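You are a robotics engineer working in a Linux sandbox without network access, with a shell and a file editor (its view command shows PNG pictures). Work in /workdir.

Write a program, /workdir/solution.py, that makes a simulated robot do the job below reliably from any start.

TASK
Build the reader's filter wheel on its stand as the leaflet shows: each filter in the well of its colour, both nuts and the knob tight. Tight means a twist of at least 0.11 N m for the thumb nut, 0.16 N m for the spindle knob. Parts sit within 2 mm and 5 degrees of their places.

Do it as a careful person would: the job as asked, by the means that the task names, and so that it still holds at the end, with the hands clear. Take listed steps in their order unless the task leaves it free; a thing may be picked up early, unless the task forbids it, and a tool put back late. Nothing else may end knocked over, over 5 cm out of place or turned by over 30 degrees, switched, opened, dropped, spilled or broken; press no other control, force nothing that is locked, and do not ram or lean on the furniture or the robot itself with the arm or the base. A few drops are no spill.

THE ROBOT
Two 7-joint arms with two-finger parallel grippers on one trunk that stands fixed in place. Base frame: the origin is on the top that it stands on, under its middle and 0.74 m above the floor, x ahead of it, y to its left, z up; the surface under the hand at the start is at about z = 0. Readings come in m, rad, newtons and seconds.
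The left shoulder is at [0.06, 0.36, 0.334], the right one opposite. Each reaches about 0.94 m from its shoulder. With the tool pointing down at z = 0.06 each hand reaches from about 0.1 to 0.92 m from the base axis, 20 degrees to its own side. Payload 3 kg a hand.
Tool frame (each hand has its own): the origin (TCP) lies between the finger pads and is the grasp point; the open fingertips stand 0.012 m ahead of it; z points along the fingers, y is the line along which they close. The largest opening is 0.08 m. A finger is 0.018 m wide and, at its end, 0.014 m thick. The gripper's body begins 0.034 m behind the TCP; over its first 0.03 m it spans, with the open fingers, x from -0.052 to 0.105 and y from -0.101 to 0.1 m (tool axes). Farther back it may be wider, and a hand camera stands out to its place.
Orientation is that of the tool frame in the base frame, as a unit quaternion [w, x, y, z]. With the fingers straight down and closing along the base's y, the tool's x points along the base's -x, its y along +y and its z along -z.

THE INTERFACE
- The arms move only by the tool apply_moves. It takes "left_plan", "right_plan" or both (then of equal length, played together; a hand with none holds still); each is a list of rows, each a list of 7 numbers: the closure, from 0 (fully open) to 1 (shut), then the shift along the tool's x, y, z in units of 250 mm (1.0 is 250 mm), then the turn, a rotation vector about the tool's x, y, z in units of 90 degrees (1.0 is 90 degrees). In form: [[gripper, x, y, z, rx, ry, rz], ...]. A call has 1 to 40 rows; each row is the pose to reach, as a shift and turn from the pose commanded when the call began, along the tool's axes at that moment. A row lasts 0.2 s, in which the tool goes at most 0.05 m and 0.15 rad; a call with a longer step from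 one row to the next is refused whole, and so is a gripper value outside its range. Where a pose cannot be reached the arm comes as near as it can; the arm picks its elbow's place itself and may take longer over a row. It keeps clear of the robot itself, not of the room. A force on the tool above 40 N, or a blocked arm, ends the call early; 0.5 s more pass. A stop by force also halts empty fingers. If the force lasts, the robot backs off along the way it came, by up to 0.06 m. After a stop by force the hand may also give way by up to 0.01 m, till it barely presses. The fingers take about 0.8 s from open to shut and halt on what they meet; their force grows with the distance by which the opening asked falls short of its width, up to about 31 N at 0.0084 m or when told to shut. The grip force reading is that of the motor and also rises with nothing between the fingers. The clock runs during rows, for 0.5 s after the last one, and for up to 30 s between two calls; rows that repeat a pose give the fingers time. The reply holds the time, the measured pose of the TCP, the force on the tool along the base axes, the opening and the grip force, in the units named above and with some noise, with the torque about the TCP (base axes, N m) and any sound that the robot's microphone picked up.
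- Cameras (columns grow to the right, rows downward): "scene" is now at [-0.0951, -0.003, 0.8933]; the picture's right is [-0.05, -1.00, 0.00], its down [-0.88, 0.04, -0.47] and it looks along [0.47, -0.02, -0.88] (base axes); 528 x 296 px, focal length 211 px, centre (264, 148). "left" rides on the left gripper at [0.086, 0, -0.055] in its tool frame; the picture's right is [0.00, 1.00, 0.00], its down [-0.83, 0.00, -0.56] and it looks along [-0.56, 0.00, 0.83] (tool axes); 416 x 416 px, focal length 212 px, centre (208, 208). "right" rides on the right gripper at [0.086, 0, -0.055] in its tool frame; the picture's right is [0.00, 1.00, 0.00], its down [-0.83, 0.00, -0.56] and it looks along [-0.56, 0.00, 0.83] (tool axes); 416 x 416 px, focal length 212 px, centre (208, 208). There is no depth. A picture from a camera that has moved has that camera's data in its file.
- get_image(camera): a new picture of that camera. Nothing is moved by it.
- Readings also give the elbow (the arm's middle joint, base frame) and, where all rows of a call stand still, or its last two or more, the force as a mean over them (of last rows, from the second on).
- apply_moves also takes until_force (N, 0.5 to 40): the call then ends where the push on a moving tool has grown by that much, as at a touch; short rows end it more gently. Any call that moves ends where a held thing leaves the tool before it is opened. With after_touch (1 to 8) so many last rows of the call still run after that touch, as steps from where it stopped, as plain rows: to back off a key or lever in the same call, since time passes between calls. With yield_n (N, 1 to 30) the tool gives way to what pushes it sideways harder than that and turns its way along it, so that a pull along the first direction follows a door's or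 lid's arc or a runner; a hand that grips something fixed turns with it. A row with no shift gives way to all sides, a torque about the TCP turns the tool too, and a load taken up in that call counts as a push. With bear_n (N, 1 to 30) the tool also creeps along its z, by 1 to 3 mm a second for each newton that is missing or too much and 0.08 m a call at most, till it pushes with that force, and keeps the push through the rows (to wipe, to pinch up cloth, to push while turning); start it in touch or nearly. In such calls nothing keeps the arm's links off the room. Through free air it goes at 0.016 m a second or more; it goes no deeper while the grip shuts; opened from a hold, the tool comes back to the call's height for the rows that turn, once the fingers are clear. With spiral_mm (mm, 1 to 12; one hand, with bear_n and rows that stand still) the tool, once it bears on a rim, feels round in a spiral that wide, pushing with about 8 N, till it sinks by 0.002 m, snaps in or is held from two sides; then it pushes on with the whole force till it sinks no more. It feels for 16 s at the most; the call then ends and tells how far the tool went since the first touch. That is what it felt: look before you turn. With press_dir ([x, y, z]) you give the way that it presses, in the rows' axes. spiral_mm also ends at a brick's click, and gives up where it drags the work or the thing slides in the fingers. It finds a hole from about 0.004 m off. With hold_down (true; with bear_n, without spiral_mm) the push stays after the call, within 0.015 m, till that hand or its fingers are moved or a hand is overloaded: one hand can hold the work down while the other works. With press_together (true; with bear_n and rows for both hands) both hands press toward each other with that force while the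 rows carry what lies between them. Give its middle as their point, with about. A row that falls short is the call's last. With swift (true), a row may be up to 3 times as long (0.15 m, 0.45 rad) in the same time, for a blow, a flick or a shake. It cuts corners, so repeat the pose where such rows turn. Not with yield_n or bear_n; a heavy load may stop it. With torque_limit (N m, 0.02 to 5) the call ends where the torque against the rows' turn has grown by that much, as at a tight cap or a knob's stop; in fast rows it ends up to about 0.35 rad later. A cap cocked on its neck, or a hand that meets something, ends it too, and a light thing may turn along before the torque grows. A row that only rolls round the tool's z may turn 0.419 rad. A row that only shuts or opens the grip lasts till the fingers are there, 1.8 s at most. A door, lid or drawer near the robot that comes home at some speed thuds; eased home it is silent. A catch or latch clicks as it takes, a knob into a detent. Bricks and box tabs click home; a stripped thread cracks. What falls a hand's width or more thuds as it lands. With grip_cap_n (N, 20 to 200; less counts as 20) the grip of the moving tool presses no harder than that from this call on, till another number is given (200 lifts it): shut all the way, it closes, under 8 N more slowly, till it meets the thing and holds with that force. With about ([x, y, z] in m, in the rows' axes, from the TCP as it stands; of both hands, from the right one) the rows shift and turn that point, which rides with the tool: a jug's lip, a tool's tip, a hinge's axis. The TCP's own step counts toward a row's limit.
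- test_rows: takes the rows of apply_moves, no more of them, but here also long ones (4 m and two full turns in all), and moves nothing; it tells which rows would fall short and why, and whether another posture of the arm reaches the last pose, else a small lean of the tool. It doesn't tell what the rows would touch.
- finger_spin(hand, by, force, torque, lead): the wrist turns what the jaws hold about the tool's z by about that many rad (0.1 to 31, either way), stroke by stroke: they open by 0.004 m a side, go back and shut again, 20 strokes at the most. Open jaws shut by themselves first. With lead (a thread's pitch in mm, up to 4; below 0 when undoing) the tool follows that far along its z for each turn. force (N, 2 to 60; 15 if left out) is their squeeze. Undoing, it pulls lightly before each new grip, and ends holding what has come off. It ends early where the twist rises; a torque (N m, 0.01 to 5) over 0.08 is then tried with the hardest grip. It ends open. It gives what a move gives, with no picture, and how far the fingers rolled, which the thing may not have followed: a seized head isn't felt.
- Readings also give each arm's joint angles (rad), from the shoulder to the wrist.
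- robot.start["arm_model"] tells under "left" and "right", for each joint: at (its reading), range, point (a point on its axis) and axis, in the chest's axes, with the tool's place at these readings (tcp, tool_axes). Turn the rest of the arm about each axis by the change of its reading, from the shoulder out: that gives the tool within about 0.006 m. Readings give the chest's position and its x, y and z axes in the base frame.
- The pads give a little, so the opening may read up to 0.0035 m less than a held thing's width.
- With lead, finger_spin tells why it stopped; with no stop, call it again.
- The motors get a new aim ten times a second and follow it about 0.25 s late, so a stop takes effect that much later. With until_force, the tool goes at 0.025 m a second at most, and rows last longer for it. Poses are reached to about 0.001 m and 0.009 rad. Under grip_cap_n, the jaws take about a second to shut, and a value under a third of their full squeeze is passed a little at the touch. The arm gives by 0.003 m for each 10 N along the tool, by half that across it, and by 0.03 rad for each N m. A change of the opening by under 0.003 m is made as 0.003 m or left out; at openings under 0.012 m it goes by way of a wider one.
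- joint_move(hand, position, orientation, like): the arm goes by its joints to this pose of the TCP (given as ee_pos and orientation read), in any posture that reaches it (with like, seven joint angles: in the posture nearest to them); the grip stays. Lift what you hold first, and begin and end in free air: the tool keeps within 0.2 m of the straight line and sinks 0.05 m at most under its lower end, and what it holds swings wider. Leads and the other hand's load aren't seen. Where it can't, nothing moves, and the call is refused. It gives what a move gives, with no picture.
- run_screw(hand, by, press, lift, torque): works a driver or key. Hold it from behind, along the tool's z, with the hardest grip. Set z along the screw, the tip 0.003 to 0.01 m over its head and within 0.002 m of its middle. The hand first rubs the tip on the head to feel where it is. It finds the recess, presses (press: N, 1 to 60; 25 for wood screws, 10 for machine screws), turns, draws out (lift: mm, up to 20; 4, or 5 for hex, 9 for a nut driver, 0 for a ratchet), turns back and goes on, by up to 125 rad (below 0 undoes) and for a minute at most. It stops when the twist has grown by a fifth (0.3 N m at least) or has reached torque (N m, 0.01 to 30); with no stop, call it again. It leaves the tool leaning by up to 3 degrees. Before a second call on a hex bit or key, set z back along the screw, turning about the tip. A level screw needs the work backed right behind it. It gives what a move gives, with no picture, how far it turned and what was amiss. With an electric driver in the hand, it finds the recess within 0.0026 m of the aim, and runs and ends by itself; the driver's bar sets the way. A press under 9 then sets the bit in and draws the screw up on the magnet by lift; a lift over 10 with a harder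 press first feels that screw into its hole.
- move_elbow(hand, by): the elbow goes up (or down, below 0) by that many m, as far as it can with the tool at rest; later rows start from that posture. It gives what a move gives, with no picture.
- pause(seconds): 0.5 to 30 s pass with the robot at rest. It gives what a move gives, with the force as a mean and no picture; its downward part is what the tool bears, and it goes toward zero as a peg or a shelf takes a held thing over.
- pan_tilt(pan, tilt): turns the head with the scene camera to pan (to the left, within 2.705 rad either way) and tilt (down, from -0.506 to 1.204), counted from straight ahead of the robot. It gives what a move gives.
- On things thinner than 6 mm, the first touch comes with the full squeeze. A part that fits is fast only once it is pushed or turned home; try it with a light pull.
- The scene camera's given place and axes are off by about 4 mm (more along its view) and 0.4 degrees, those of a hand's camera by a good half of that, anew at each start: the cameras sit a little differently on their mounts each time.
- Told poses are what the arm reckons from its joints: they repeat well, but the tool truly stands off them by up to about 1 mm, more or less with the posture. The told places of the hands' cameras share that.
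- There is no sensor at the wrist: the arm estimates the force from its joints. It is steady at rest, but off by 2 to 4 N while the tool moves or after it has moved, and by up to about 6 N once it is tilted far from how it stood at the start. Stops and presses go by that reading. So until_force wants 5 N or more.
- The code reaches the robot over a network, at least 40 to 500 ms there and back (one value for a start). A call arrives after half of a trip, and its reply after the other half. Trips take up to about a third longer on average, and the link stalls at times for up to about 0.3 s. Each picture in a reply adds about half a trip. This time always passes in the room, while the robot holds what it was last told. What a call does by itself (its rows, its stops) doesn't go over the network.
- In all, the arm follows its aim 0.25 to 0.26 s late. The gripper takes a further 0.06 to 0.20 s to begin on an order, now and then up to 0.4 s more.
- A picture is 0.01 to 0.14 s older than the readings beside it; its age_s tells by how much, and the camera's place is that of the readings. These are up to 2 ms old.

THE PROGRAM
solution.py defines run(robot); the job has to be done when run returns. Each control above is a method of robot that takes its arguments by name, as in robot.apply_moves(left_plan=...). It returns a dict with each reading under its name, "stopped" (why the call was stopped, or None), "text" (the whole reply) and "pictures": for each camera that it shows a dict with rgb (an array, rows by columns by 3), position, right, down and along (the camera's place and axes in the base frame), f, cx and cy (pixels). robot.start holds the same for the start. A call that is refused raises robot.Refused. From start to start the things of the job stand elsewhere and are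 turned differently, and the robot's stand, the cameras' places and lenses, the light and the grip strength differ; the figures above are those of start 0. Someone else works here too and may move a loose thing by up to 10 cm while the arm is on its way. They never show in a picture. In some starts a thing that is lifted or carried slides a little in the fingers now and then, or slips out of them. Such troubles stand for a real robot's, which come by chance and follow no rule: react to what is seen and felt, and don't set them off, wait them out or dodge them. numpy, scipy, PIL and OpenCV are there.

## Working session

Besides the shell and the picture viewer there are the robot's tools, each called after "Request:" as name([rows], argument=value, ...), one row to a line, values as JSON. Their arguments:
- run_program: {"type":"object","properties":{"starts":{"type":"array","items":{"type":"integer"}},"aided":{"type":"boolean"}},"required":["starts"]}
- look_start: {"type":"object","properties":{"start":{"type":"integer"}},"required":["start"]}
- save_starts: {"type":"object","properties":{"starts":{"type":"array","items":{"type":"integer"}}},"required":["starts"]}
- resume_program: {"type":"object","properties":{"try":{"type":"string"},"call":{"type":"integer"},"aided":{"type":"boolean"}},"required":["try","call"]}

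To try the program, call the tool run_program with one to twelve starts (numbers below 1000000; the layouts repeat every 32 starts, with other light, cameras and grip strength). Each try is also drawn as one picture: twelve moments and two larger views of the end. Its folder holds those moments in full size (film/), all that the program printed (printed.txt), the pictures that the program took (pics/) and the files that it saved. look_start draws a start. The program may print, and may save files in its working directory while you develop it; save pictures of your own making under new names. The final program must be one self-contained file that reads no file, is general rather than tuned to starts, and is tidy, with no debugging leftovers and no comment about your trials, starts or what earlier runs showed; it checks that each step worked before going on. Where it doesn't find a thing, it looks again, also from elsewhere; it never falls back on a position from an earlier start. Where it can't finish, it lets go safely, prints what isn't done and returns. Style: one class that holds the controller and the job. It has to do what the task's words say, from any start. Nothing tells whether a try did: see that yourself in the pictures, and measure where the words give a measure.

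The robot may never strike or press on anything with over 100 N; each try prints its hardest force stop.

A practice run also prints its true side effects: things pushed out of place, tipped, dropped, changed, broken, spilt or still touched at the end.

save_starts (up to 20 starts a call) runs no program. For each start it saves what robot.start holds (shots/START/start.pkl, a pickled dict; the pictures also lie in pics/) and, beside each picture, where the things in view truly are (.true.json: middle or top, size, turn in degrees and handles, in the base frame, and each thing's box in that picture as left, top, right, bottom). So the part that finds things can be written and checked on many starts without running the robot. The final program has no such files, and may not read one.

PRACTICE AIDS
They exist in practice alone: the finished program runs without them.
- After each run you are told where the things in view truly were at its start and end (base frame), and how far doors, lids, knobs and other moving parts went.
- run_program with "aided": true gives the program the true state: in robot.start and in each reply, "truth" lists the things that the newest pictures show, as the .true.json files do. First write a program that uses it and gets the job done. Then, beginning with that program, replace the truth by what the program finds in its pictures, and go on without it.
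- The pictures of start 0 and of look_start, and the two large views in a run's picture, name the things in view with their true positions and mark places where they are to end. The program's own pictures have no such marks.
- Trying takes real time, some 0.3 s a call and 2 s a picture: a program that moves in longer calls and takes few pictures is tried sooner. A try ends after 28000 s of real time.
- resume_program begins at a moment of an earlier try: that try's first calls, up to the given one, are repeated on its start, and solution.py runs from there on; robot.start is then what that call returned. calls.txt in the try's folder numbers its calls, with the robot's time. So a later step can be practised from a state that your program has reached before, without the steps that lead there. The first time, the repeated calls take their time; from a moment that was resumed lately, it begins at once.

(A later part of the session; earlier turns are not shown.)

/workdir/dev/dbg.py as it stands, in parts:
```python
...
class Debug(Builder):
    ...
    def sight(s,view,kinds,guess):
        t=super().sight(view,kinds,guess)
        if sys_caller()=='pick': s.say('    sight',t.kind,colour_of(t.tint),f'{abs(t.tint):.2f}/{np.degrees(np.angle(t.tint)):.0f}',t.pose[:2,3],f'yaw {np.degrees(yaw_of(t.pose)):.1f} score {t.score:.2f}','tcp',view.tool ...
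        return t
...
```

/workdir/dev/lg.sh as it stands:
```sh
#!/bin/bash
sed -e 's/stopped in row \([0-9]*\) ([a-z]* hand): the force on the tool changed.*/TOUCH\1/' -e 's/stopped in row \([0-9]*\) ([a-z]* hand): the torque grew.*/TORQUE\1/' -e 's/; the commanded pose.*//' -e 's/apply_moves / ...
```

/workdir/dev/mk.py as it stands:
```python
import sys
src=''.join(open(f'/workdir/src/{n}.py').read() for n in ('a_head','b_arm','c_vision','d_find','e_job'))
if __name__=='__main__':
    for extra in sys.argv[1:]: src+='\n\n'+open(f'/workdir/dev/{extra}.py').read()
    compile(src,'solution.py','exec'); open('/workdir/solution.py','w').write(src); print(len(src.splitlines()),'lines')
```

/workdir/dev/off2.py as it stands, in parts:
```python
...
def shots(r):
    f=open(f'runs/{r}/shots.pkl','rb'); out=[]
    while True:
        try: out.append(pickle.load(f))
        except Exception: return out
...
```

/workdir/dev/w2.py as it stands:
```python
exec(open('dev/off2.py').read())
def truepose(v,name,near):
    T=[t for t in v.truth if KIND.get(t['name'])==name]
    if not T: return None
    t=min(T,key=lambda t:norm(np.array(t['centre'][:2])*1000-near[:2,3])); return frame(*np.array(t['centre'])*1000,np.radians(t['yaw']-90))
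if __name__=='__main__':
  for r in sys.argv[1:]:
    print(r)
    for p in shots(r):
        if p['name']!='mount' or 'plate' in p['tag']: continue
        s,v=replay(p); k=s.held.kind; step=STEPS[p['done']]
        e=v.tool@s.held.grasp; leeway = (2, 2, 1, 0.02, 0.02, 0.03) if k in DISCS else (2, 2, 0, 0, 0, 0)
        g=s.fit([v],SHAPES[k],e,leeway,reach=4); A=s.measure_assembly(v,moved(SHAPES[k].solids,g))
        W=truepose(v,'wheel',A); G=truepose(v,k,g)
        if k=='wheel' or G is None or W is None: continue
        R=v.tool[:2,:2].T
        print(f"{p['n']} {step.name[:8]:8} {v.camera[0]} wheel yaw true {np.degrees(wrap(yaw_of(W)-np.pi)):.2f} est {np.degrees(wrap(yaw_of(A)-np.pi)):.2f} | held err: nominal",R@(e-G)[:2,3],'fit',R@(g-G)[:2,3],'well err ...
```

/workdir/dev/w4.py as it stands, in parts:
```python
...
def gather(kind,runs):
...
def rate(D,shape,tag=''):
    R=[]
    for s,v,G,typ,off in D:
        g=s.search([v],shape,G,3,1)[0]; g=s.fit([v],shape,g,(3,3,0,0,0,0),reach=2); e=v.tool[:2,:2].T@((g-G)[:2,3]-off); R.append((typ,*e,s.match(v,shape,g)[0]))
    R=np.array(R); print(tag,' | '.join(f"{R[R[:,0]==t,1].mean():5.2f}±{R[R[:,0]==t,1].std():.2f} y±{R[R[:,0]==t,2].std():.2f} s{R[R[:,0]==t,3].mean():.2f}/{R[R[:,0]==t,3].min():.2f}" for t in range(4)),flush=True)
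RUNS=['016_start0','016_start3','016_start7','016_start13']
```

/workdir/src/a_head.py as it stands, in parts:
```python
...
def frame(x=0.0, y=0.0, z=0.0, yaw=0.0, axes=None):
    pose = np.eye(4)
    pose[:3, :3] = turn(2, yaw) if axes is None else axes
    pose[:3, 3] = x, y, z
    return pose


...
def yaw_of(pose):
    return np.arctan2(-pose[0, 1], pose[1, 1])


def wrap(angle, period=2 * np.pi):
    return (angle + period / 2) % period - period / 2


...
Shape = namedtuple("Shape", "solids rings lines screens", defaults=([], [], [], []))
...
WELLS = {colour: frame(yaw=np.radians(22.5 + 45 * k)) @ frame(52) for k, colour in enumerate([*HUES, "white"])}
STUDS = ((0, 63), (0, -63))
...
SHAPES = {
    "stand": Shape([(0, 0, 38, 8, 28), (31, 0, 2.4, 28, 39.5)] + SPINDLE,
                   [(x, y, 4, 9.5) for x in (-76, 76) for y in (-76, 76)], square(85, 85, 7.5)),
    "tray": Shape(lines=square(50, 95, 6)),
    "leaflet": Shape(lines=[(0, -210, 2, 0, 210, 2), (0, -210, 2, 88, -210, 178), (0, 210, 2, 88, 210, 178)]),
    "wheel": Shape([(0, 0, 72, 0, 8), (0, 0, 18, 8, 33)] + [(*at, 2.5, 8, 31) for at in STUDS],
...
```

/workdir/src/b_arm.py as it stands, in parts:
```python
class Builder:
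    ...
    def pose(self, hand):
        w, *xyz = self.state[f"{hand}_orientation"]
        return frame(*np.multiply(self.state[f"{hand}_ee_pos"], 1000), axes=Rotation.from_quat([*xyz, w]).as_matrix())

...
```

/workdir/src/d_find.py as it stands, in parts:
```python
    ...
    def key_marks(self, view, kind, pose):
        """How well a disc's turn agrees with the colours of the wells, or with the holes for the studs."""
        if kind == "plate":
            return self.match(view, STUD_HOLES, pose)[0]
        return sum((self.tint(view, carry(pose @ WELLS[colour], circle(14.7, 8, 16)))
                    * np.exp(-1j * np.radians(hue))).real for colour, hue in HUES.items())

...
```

View /workdir/v/a.png

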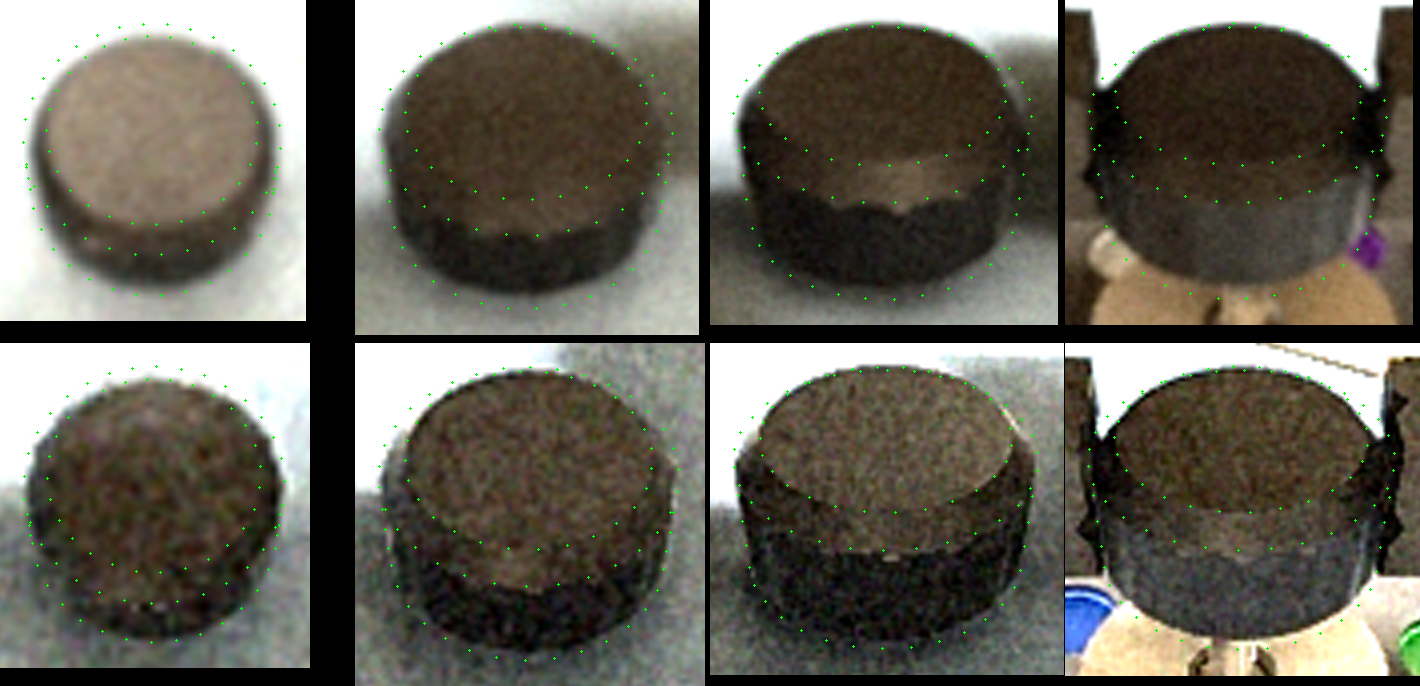

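```bash
cd /workdir && cat > dev/w5.py <<'E'
exec(open('dev/w4.py').read())
D=gather('knob',RUNS); print('knob',len(D))
for r,b,t,ri,zi in ((15.6,5.5,16,13.3,19),(15.6,5.5,16.5,13.3,19),(15.6,5.5,16,13,19),(15.6,6,16,13.2,19.2),(15.8,6,16.3,13.2,19),(15.4,5.3,16.3,13.2,19.2)): rate(D,Shape([(0,0,r,b,t),(0,0,ri,zi,zi)]),f'{r:4} {b:3} {t:4} {ri:3} {zi:4}')
D=gather('plate',RUNS); print('plate',len(D)); D=D[::2]
for t,rw,zw,ri,ro,zc in ((3,9.5,1.5,18.6,24,15),(3,9.2,1.5,18.6,24,15),(3,9,1.5,19,24,15),(3,8.7,1.5,18.2,24,15),(3,9,2,18.6,23.6,15),(3,9,1.5,18.6,24,15.5)):
    STUD_HOLES=Shape(rings=[(*at,2.9,zw) for at in STUDS])
    SHAPES['plate']=S=Shape([(0,0,72,0,t),(0,0,ro,t,zc)],[(*at[:2,3],rw,zw) for at in WELLS.values()]+STUD_HOLES.rings+[(0,0,ri,zc)])
    R=[]
    for s,v,G,typ,off in D:
        th=s.sight(v,['plate'],frame(*G[:3,3])); e=v.tool[:2,:2].T@((th.pose-G)[:2,3]-off)
        km=sorted(s.key_marks(v,'plate',th.pose@frame(yaw=k*np.pi/4)) for k in range(4))
        R.append((typ,*e,th.score,np.degrees(wrap(yaw_of(th.pose)-yaw_of(G),np.pi)),km[-1]-km[-2]))
    R=np.array(R); ok=abs(R[:,4])<3
    print((t,rw,zw,ri,ro,zc),'bad',R[~ok][:,[0,4,5]].tolist(),' | '.join(f"{R[R[:,0]==t,1].mean():5.2f} s{R[R[:,0]==t,3].mean():.2f} yaw±{R[ok&(R[:,0]==t),4].std():.2f} key{R[R[:,0]==t,5].min():.2f}" for t in range(4)),flush=True)
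E
python3 dev/w5.py
```

```text
knob 12
15.6 5.5   16 13.3   19 -0.75±0.13 y±0.57 s0.74/0.59 | -0.17±0.26 y±0.51 s0.59/0.55 | -0.73±0.57 y±0.34 s0.49/0.40 |  0.47±0.52 y±0.02 s0.57/0.56
15.6 5.5 16.5 13.3   19 -0.72±0.11 y±0.59 s0.73/0.58 | -0.11±0.23 y±0.51 s0.59/0.55 | -0.67±0.58 y±0.31 s0.47/0.39 |  0.53±0.54 y±0.05 s0.57/0.56
15.6 5.5   16  13   19 -0.61±0.17 y±0.57 s0.73/0.57 | -0.37±0.20 y±0.60 s0.60/0.58 | -0.81±0.42 y±0.38 s0.54/0.44 |  0.28±0.50 y±0.08 s0.64/0.58
15.6   6   16 13.2 19.2 -0.62±0.15 y±0.57 s0.73/0.58 | -0.03±0.31 y±0.51 s0.59/0.55 | -0.39±0.58 y±0.41 s0.51/0.41 |  0.82±0.49 y±0.05 s0.57/0.55
15.8   6 16.3 13.2   19 -0.71±0.11 y±0.61 s0.73/0.58 | -0.22±0.25 y±0.55 s0.59/0.57 | -0.74±0.53 y±0.43 s0.51/0.44 |  0.52±0.48 y±0.06 s0.58/0.56
15.4 5.3 16.3 13.2 19.2 -0.62±0.15 y±0.56 s0.73/0.58 | -0.03±0.26 y±0.51 s0.59/0.55 | -0.41±0.47 y±0.39 s0.49/0.41 |  0.66±0.56 y±0.06 s0.59/0.57
plate 140/workdir/dev/w5.py:14: RuntimeWarning: Mean of empty slice.
  print((t,rw,zw,ri,ro,zc),'bad',R[~ok][:,[0,4,5]].tolist(),' | '.join(f"{R[R[:,0]==t,1].mean():5.2f} s{R[R[:,0]==t,3].mean():.2f} yaw±{R[ok&(R[:,0]==t),4].std():.2f} key{R[R[:,0]==t,5].min():.2f}" for t in range(4)),flush=True)
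numpy/_core/_methods.py:144: RuntimeWarning: invalid value encountered in scalar divide
  ret = ret.dtype.type(ret / rcount)
numpy/_core/_methods.py:222: RuntimeWarning: Degrees of freedom <= 0 for slice
  ret = _var(a, axis=axis, dtype=dtype, out=out, ddof=ddof,
numpy/_core/_methods.py:180: RuntimeWarning: invalid value encountered in divide
  arrmean = um.true_divide(arrmean, div, out=arrmean,
numpy/_core/_methods.py:214: RuntimeWarning: invalid value encountered in scalar divide
  ret = ret.dtype.type(ret / rcount)
Traceback (most recent call last):
  File "/workdir/dev/w5.py", line 14, in <module>
    print((t,rw,zw,ri,ro,zc),'bad',R[~ok][:,[0,4,5]].tolist(),' | '.join(f"{R[R[:,0]==t,1].mean():5.2f} s{R[R[:,0]==t,3].mean():.2f} yaw±{R[ok&(R[:,0]==t),4].std():.2f} key{R[R[:,0]==t,5].min():.2f}" for t in range(4)),flush=True)
                                                              ~~~~~~~~~~^^^^^^^^^^^^^^^^^^^^^^^^^^^^^^^^^^^^^^^^^^^^^^^^^^^^^^^^^^^^^^^^^^^^^^^^^^^^^^^^^^^^^^^^^^^^^^^^^^^^^^^^^^^^^^^^^^^^^^^^^^^^^^^^^^^^^^^^^^^^^^^^^^
  File "/workdir/dev/w5.py", line 14, in <genexpr>
    print((t,rw,zw,ri,ro,zc),'bad',R[~ok][:,[0,4,5]].tolist(),' | '.join(f"{R[R[:,0]==t,1].mean():5.2f} s{R[R[:,0]==t,3].mean():.2f} yaw±{R[ok&(R[:,0]==t),4].std():.2f} key{R[R[:,0]==t,5].min():.2f}" for t in range(4)),flush=True)
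                                                                                                                                                                             ~~~~~~~~~~~~~~~~~~^^
ValueError: zero-size array to reduction operation minimum which has no identity
```

```bash
cd /workdir && cat > dev/w5.py <<'E'
exec(open('dev/w4.py').read())
D=gather('plate',RUNS); print('plate',len(D)); D=D[::3]
for t,rw,zw,ri,ro,zc in ((3,9.5,1.5,18.6,24,15),(3,9.2,1.5,18.6,24,15),(3,9,1.5,19,24,15),(3,8.7,1.5,18.2,24,15),(3,9,2,18.6,23.6,15),(3,9,1.5,18.6,24,15.5)):
    STUD_HOLES=Shape(rings=[(*at,2.9,zw) for at in STUDS])
    SHAPES['plate']=S=Shape([(0,0,72,0,t),(0,0,ro,t,zc)],[(*at[:2,3],rw,zw) for at in WELLS.values()]+STUD_HOLES.rings+[(0,0,ri,zc)])
    R=[]
    for s,v,G,typ,off in D:
        th=s.sight(v,['plate'],frame(*G[:3,3])); e=v.tool[:2,:2].T@((th.pose-G)[:2,3]-off)
        km=sorted(s.key_marks(v,'plate',th.pose@frame(yaw=k*np.pi/4)) for k in range(4))
        R.append((typ,*e,th.score,np.degrees(wrap(yaw_of(th.pose)-yaw_of(G),np.pi)),km[-1]-km[-2]))
    R=np.array(R); ok=abs(R[:,4])<3
    print((t,rw,zw,ri,ro,zc),'bad',R[~ok][:,[0,4,5]].round(2).tolist(),' | '.join(f"{R[R[:,0]==t,1].mean():5.2f} s{R[R[:,0]==t,3].mean():.2f} yaw±{R[ok&(R[:,0]==t),4].std():.2f} key{R[R[:,0]==t,5].min():.2f}" for t in sorted(set(R[:,0]))),flush=True)
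E
python3 dev/w5.py
```

```text
plate 140
(3, 9.5, 1.5, 18.6, 24, 15) bad [[1.0, 89.75, 0.01], [2.0, -45.33, 0.09], [1.0, -89.48, 0.02], [2.0, -44.69, 0.02], [2.0, 44.65, 0.02], [2.0, 44.53, 0.0], [2.0, -45.28, 0.03]] -0.47 s0.74 yaw±0.35 key0.16 | -0.43 s0.61 yaw±0.42 key0.01 | -0.62 s0.54 yaw±0.27 key0.00 | -0.49 s0.56 yaw±0.36 key0.02
(3, 9.2, 1.5, 18.6, 24, 15) bad [[2.0, -45.42, 0.06], [1.0, 45.41, 0.0], [2.0, -89.41, 0.01], [2.0, 44.63, 0.01], [1.0, -89.58, 0.07], [2.0, 44.65, 0.0], [2.0, -45.35, 0.02]] -0.51 s0.74 yaw±0.35 key0.17 | -0.58 s0.62 yaw±0.35 key0.00 | -0.73 s0.53 yaw±0.36 key0.00 | -0.47 s0.54 yaw±0.46 key0.11
(3, 9, 1.5, 19, 24, 15) bad [[2.0, -45.57, 0.07], [3.0, -89.22, 0.04], [2.0, 44.59, 0.04], [1.0, -89.72, 0.04], [2.0, -45.17, 0.01], [2.0, -45.16, 0.03]] -0.50 s0.73 yaw±0.36 key0.17 | -0.58 s0.60 yaw±0.42 key0.04 | -0.77 s0.49 yaw±0.50 key0.01 | -0.54 s0.50 yaw±0.27 key0.03
(3, 8.7, 1.5, 18.2, 24, 15) bad [[1.0, 89.41, 0.05], [2.0, -45.89, 0.05], [2.0, -45.71, 0.01], [2.0, 43.47, 0.01], [2.0, 44.91, 0.01], [2.0, -45.3, 0.01]] -0.45 s0.71 yaw±0.44 key0.18 | -0.54 s0.57 yaw±0.74 key0.01 | -0.81 s0.49 yaw±0.56 key0.01 | -0.55 s0.46 yaw±0.64 key0.05
(3, 9, 2, 18.6, 23.6, 15) bad [[2.0, -45.23, 0.07], [2.0, -89.75, 0.1], [2.0, -89.55, 0.03], [2.0, 44.41, 0.01], [2.0, 44.67, 0.03], [2.0, -45.33, 0.02]] -0.36 s0.73 yaw±0.36 key0.22 | -0.38 s0.63 yaw±0.41 key0.04 | -0.51 s0.54 yaw±0.26 key0.01 | -0.36 s0.56 yaw±0.40 key0.09
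(3, 9, 1.5, 18.6, 24, 15.5) bad [[2.0, -45.96, 0.13], [3.0, -89.16, 0.06], [2.0, -45.3, 0.02], [2.0, 44.46, 0.01], [1.0, -89.87, 0.0], [2.0, -45.53, 0.02], [2.0, -45.34, 0.0]] -0.45 s0.73 yaw±0.36 key0.16 | -0.38 s0.60 yaw±0.39 key0.00 | -0.44 s0.52 yaw±0.76 key0.00 | -0.27 s0.52 yaw±0.48 key0.01
```

```bash
cd /workdir && grep -h -i "spin\|roll" runs/00[6-9]*/printed.txt runs/01[01]*/printed.txt | cut -c1-330 | head -40; python3 - <<'E'
exec(open('dev/off2.py').read())
for r in ('016_start0','016_start3','016_start7','016_start13'):
    print(r,sorted({(p['cam'],round(p['state'][p['cam']+'_gripper_force'])) for p in shots(r) if p['name']=='mount'}))
print(shots(r)[-1]['state'].keys())
E
```

```text
spin t 254.7 [ 328.5 -118.5   68.3] F [0.6, 0.3, 0.8] T [0.07, 0.14, -0.06] w 0.0301 | None
fingers rolled: 6.283
spin t 283.8 [ 329.4 -117.9   68.1] F [-0.5, -0.8, 0.5] T [0.2, 0.01, -0.14] w 0.031 | None
fingers rolled: 6.283
spin t 313.1 [ 328.8 -118.3   67. ] F [0.8, 0.4, -0.9] T [0.0, 0.13, -0.07] w 0.031 | None
fingers rolled: 6.283
spin t 300.2 [ 328.3 -118.2   68.6] F [-0.1, 1.1, 0.9] T [-0.04, 0.08, -0.11] w 0.031 | None
     >> stops so far: 1, the hardest at 40 N | fingers rolled: 18.326 | strokes: 7
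spin t 361.6 [ 328.5 -117.8   66.6] F [0.0, -0.2, -0.7] T [0.09, 0.07, 0.07] w 0.031 | None
     >> stops so far: 1, the hardest at 40 N | fingers rolled: 15.708 | strokes: 6
spin t 396.5 [ 327.6 -118.9   66.1] F [0.9, 0.1, 1.2] T [-0.05, 0.08, -0.09] w 0.0308 | the twist at the wrist rose to the torque asked for
     >> stops so far: 1, the hardest at 40 N | fingers rolled: 3.665 | strokes: 4 | stopped: the twist at the wrist rose to the torque asked for
     truth spindle knob [0.33, -0.054, 0.128] -74.0 0
     truth spindle knob [0.33, -0.055, 0.1] -74.0 0
     truth spindle knob [0.33, -0.055, 0.092] -74.0 0
spin t 515.0 [329.8 -55.2  96.8] F [0.8, 1.5, 0.1] T [-0.1, 0.01, -0.01] w 0.0484 | None
     >> stops so far: 1, the hardest at 40 N | fingers rolled: 17.453 | strokes: 7
     truth spindle knob [0.33, -0.055, 0.089] 7.0 0
spin t 577.9 [330.  -55.2  93.8] F [-1.2, -2.2, -0.4] T [0.36, -0.04, -0.07] w 0.0484 | None
     >> stops so far: 1, the hardest at 40 N | fingers rolled: 15.533 | strokes: 6
     truth spindle knob [0.33, -0.055, 0.087] -163.0 0
spin t 614.6 [329.8 -55.2  92.8] F [0.4, 0.5, 0.1] T [0.07, 0.01, -0.04] w 0.0486 | the twist at the wrist rose to the torque asked for
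     >> stops so far: 1, the hardest at 40 N | fingers rolled: 4.538 | strokes: 4 | stopped: the twist at the wrist rose to the torque asked for
     truth spindle knob [0.33, -0.055, 0.086] -72.0 0
     truth spindle knob [0.33, -0.055, 0.086] -72.0 0
     truth spindle knob [0.33, -0.055, 0.086] -72.0 0
     >> stops so far: 1, the hardest at 40 N | fingers rolled: -1.204 | strokes: 3
     truth spindle knob [0.33, -0.055, 0.086] 1.0 0
     >> stops so far: 1, the hardest at 40 N | fingers rolled: -1.204 | strokes: 2
     truth spindle knob [0.33, -0.055, 0.086] -5.0 0
spin 0.08 t 702.6 [330.2 -55.2  93. ] F [-1.0, -1.2, 0.1] T [0.11, 0.02, -0.09] w 0.049 | the twist at the wrist rose to the torque asked for
     >> stops so far: 1, the hardest at 40 N | fingers rolled: 0.716 | strokes: 2 | stopped: the twist at the wrist rose to the torque asked for
     truth spindle knob [0.33, -0.055, 0.086] -51.0 0
spin 0.12 t 715.5 [330.  -55.2  92.6] F [0.4, -1.3, 0.4] T [0.09, 0.15, -0.03] w 0.0475 | the twist at the wrist rose to the torque asked for
     >> stops so far: 1, the hardest at 40 N | fingers rolled: 0.035 | strokes: 2 | stopped: the twist at the wrist rose to the torque asked for
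     truth spindle knob [0.33, -0.055, 0.086] -58.0 0
spin 0.16 t 728.1 [330.  -55.3  92.6] F [0.1, -1.1, 0.2] T [0.19, 0.05, -0.11] w 0.0475 | the twist at the wrist rose to the torque asked for
     >> stops so far: 1, the hardest at 40 N | fingers rolled: 0.035 | strokes: 2 | stopped: the twist at the wrist rose to the torque asked for
     truth spindle knob [0.33, -0.055, 0.086] -63.0 0
spin 0.20 t 740.5 [329.9 -55.3  92.5] F [1.0, -1.4, 0.5] T [0.18, 0.2, -0.11] w 0.0475 | the twist at the wrist rose to the torque asked for
016_start0 [('left', 31), ('right', 31)]
016_start3 [('left', 35), ('left', 36), ('right', 36)]
016_start7 [('left', 40), ('left', 41), ('left', 42), ('right', 41)]
016_start13 [('left', 23), ('left', 24), ('right', 23), ('right', 24)]
dict_keys(['stopped', 't', 'left_ee_pos', 'left_orientation', 'left_force', 'left_wrist_torque', 'left_grip_width', 'left_gripper_force', 'left_joint angles', 'left_elbow', 'right_ee_pos', 'right_orientation', 'right_force', 'right_wrist_torque', 'right_grip_width', 'right_gripper_force', 'right_joint angles', 'right_elbow', 'chest position', 'chest axes', 'head pan, tilt', "left joints allow a turn about the tool's z of", "right joints allow a turn about the tool's z of", 'taken', 'every row is in reach', 'left_mean force', 'right_mean force', 'stopped in row 6 (left hand)', 'the left tool went since the first touch', 'stopped in row 3 (left hand)', 'stopped in row 4 (left hand)', 'stopped in row 6 (right hand)', 'the right tool went since the first touch', 'stopped in row 3 (right hand)', 'stopped in row 4 (right hand)', 'stops so far', 'stopped in row 1 (right hand)', 'stopped in row 5 (right hand)', 'fingers rolled', 'strokes', 'stopped in row 11 (right hand)'])
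```

```bash
cd /workdir && for r in 13 7; do dev/lg.sh 016_start$r | grep "==\|spin\|TORQUE\|seat" | awk '/== thumb nut 1/{f=1} f' | sed "s/'hand'.*'torque'//" | cut -c1-150; done;  grep -h -i -A1 "spin 0" runs/00[6-9]*/printed.txt runs/01[01]*/printed.txt | grep -v "^--" | cut -c1-200 | sed 's/F \[.*w//; s/>> stops so far: 1, the hardest at 40 N//' | paste - - | cut -c1-200| tail -22
```

```text
[366 662] == thumb nut 1
[392 726] {'torque_limit': 0.15} [ 330.1 -117.6 65.7] F [-1.7, -1.5, 2.6] T 0.07 w 0.0191 | TORQUE4
[393 767] finger_spin {: 0.15, 'lead': 0.8} [ 329.3 -118.4 64.7] F [-2.0, -0.9, 2.2] T 0.01 w 0.0313 | 
[394 795] finger_spin {: 0.15, 'lead': 0.8} [ 330.5 -118.6 64.7] F [-0.5, 0.5, -0.2] T 0.11 w 0.0309 | the twist at the wrist rose to the torque asked
[397 798] seat [0. 0. 0.] 0.65
[397 798] == thumb nut 2
[420 850] {'torque_limit': 0.15} [328.2 7.7 68.5] F [-1.6, 0.1, 0.5] T 0.04 w 0.0191 | TORQUE4
[421 890] finger_spin {: 0.15, 'lead': 0.8} [328. 8.9 67. ] F [-1.9, -1.4, -1.7] T 0.13 w 0.0313 | 
[422 946] finger_spin {: 0.15, 'lead': 0.8} [328.6 7.8 66.4] F [0.0, -0.7, -0.2] T 0.07 w 0.0309 | the twist at the wrist rose to the torque asked for
[425 949] seat [0. 0. 0.5] 0.72
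[425 949] == drive pulley
[441 978] == drive pulley
[459 1003] seat [-0. -0. -1.] 0.71
[459 1003] == spindle knob
[479 1044] {'torque_limit': 0.22} [330.1 -55.1 97.5] F [-0.2, -1.6, 1.9] T 0.27 w 0.0309 | TORQUE11
[480 1096] finger_spin {: 0.22, 'lead': 1.0} [330.2 -54.2 94.9] F [-0.9, -2.0, 1.4] T 0.2 w 0.0479 | 
[481 1148] finger_spin {: 0.22, 'lead': 1.0} [330.4 -55.1 92.7] F [-0.2, -1.9, 2.1] T 0.12 w 0.0477 | 
[482 1175] finger_spin {: 0.22, 'lead': 1.0} [330.1 -54.8 92.3] F [-2.5, -0.9, 1.7] T 0.19 w 0.0477 | the twist at the wrist rose to the torque asked 
[485 1178] seat [-0. -0. -0.5] 0.54
[519 919] == thumb nut 1
[537 945] {'torque_limit': 0.15} [329. -18.2 68.4] F [2.0, 0.8, 0.3] T 0.0 w 0.0187 | TORQUE12
[538 994] finger_spin {: 0.15, 'lead': 0.8} [328.6 -18.2 67.4] F [1.2, 0.0, 1.4] T -0.02 w 0.0308 | 
[539 1043] finger_spin {: 0.15, 'lead': 0.8} [328.9 -17.4 66.5] F [-0.5, -0.2, -1.4] T -0.04 w 0.0298 | 
[540 1081] finger_spin {: 0.15, 'lead': 0.8} [328.3 -18.3 65.5] F [0.8, 0.7, 0.2] T -0.06 w 0.0299 | the twist at the wrist rose to the torque asked f
[543 1084] seat [0. 0. 1.] 0.56
[543 1084] == thumb nut 2
[558 1103] == thumb nut 2
[574 1119] {'torque_limit': 0.15} [329.3 106.9 69.1] F [1.2, -1.9, -1.4] T 0.0 w 0.0187 | TORQUE4
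[575 1168] finger_spin {: 0.15, 'lead': 0.8} [330.4 108.4 67.4] F [1.5, 0.7, -1.7] T 0.06 w 0.0308 | 
[576 1210] finger_spin {: 0.15, 'lead': 0.8} [328.8 107.9 65.4] F [0.4, 0.2, 0.6] T 0.11 w 0.0299 | 
[577 1260] finger_spin {: 0.15, 'lead': 0.8} [330.1 108.3 63.7] F [-0.3, -1.4, -0.4] T 0.08 w 0.0299 | 
[578 1281] finger_spin {: 0.15, 'lead': 0.8} [330.8 108.1 63.3] F [-0.5, -0.3, -0.9] T 0.02 w 0.0299 | the twist at the wrist rose to the torque asked
[581 1284] seat [0. 0. 1.] 0.61
[581 1284] == drive pulley
[601 1307] seat [-0. -0. -0.5] 0.66
[601 1307] == spindle knob
[625 1354] {'torque_limit': 0.22} [331.4 45. 95.7] F [0.1, 0.9, 0.3] T 0.19 w 0.0306 | TORQUE5
[626 1398] finger_spin {: 0.22, 'lead': 1.0} [329.3 45.1 93.4] F [1.6, -1.0, 1.4] T 0.17 w 0.0476 | 
[627 1448] finger_spin {: 0.22, 'lead': 1.0} [329.9 44.9 91.1] F [0.8, 0.2, -1.6] T 0.04 w 0.0476 | the twist at the wrist rose to the torque asked fo
[630 1450] seat [0. 0. 0.] 0.42
spin 0.08 t 702.6 [330.2 -55.2  93. ] rist rose to the torque asked for	      | fingers rolled: 0.716 | strokes: 2 | stopped: the twist at the wrist rose to the torque asked for
spin 0.12 t 715.5 [330.  -55.2  92.6] rist rose to the torque asked for	      | fingers rolled: 0.035 | strokes: 2 | stopped: the twist at the wrist rose to the torque asked for
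spin 0.16 t 728.1 [330.  -55.3  92.6] rist rose to the torque asked for	      | fingers rolled: 0.035 | strokes: 2 | stopped: the twist at the wrist rose to the torque asked for
spin 0.20 t 740.5 [329.9 -55.3  92.5] rist rose to the torque asked for	      | fingers rolled: 0.035 | strokes: 2 | stopped: the twist at the wrist rose to the torque asked for
spin 0.25 t 753.1 [329.9 -55.3  92.5] rist rose to the torque asked for	      | fingers rolled: 0.017 | strokes: 2 | stopped: the twist at the wrist rose to the torque asked for
spin 0.30 t 765.8 [329.9 -55.4  92.5] rist rose to the torque asked for	      | fingers rolled: 0.035 | strokes: 2 | stopped: the twist at the wrist rose to the torque asked for
spin 0.40 t 780.8 [329.7 -55.1  92.5] rist rose to the torque asked for	      | fingers rolled: 0.506 | strokes: 2 | stopped: the twist at the wrist rose to the torque asked for
spin 0.50 t 800.3 [330.5 -54.8  92.6]  0.0481 | None	      | fingers rolled: 3.002 | strokes: 3
spin 0.70 t 818.8 [328.5 -54.4  94.8]  0.0484 | None	      | fingers rolled: 3.002 | strokes: 2
spin 0.08 t 906.8 [ 329.4 -118.    65.2] rist rose to the torque asked for	      | fingers rolled: 0.733 | strokes: 2 | stopped: the twist at the wrist rose to the torque asked for
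spin 0.12 t 918.7 [ 328.1 -118.1   65. ] rist rose to the torque asked for	      | fingers rolled: 0.035 | strokes: 2 | stopped: the twist at the wrist rose to the torque asked for
spin 0.16 t 930.8 [ 328.3 -118.2   64.9] rist rose to the torque asked for	      | fingers rolled: 0.035 | strokes: 2 | stopped: the twist at the wrist rose to the torque asked for
spin 0.20 t 943.2 [ 328.4 -119.    64.4]  0.0302 | None	      | fingers rolled: 3.002 | strokes: 2
spin 0.25 t 968.5 [ 328.6 -118.7   64.5]  0.0313 | None	      | fingers rolled: 3.002 | strokes: 3
spin 0.30 t 993.5 [ 328.5 -118.1   64.3]  0.031 | None	      | fingers rolled: 3.002 | strokes: 3
spin 0.40 t 1015.8 [ 328.7 -118.5   64.3]  0.0302 | None	      | fingers rolled: 3.002 | strokes: 3
spin 0.50 t 1037.8 [ 328.7 -118.2   64.2]  0.0304 | None	      | fingers rolled: 3.002 | strokes: 3
spin 0.70 t 1071.0 [ 328.5 -118.1   64. ]  0.0313 | None	      | fingers rolled: 3.002 | strokes: 5
```

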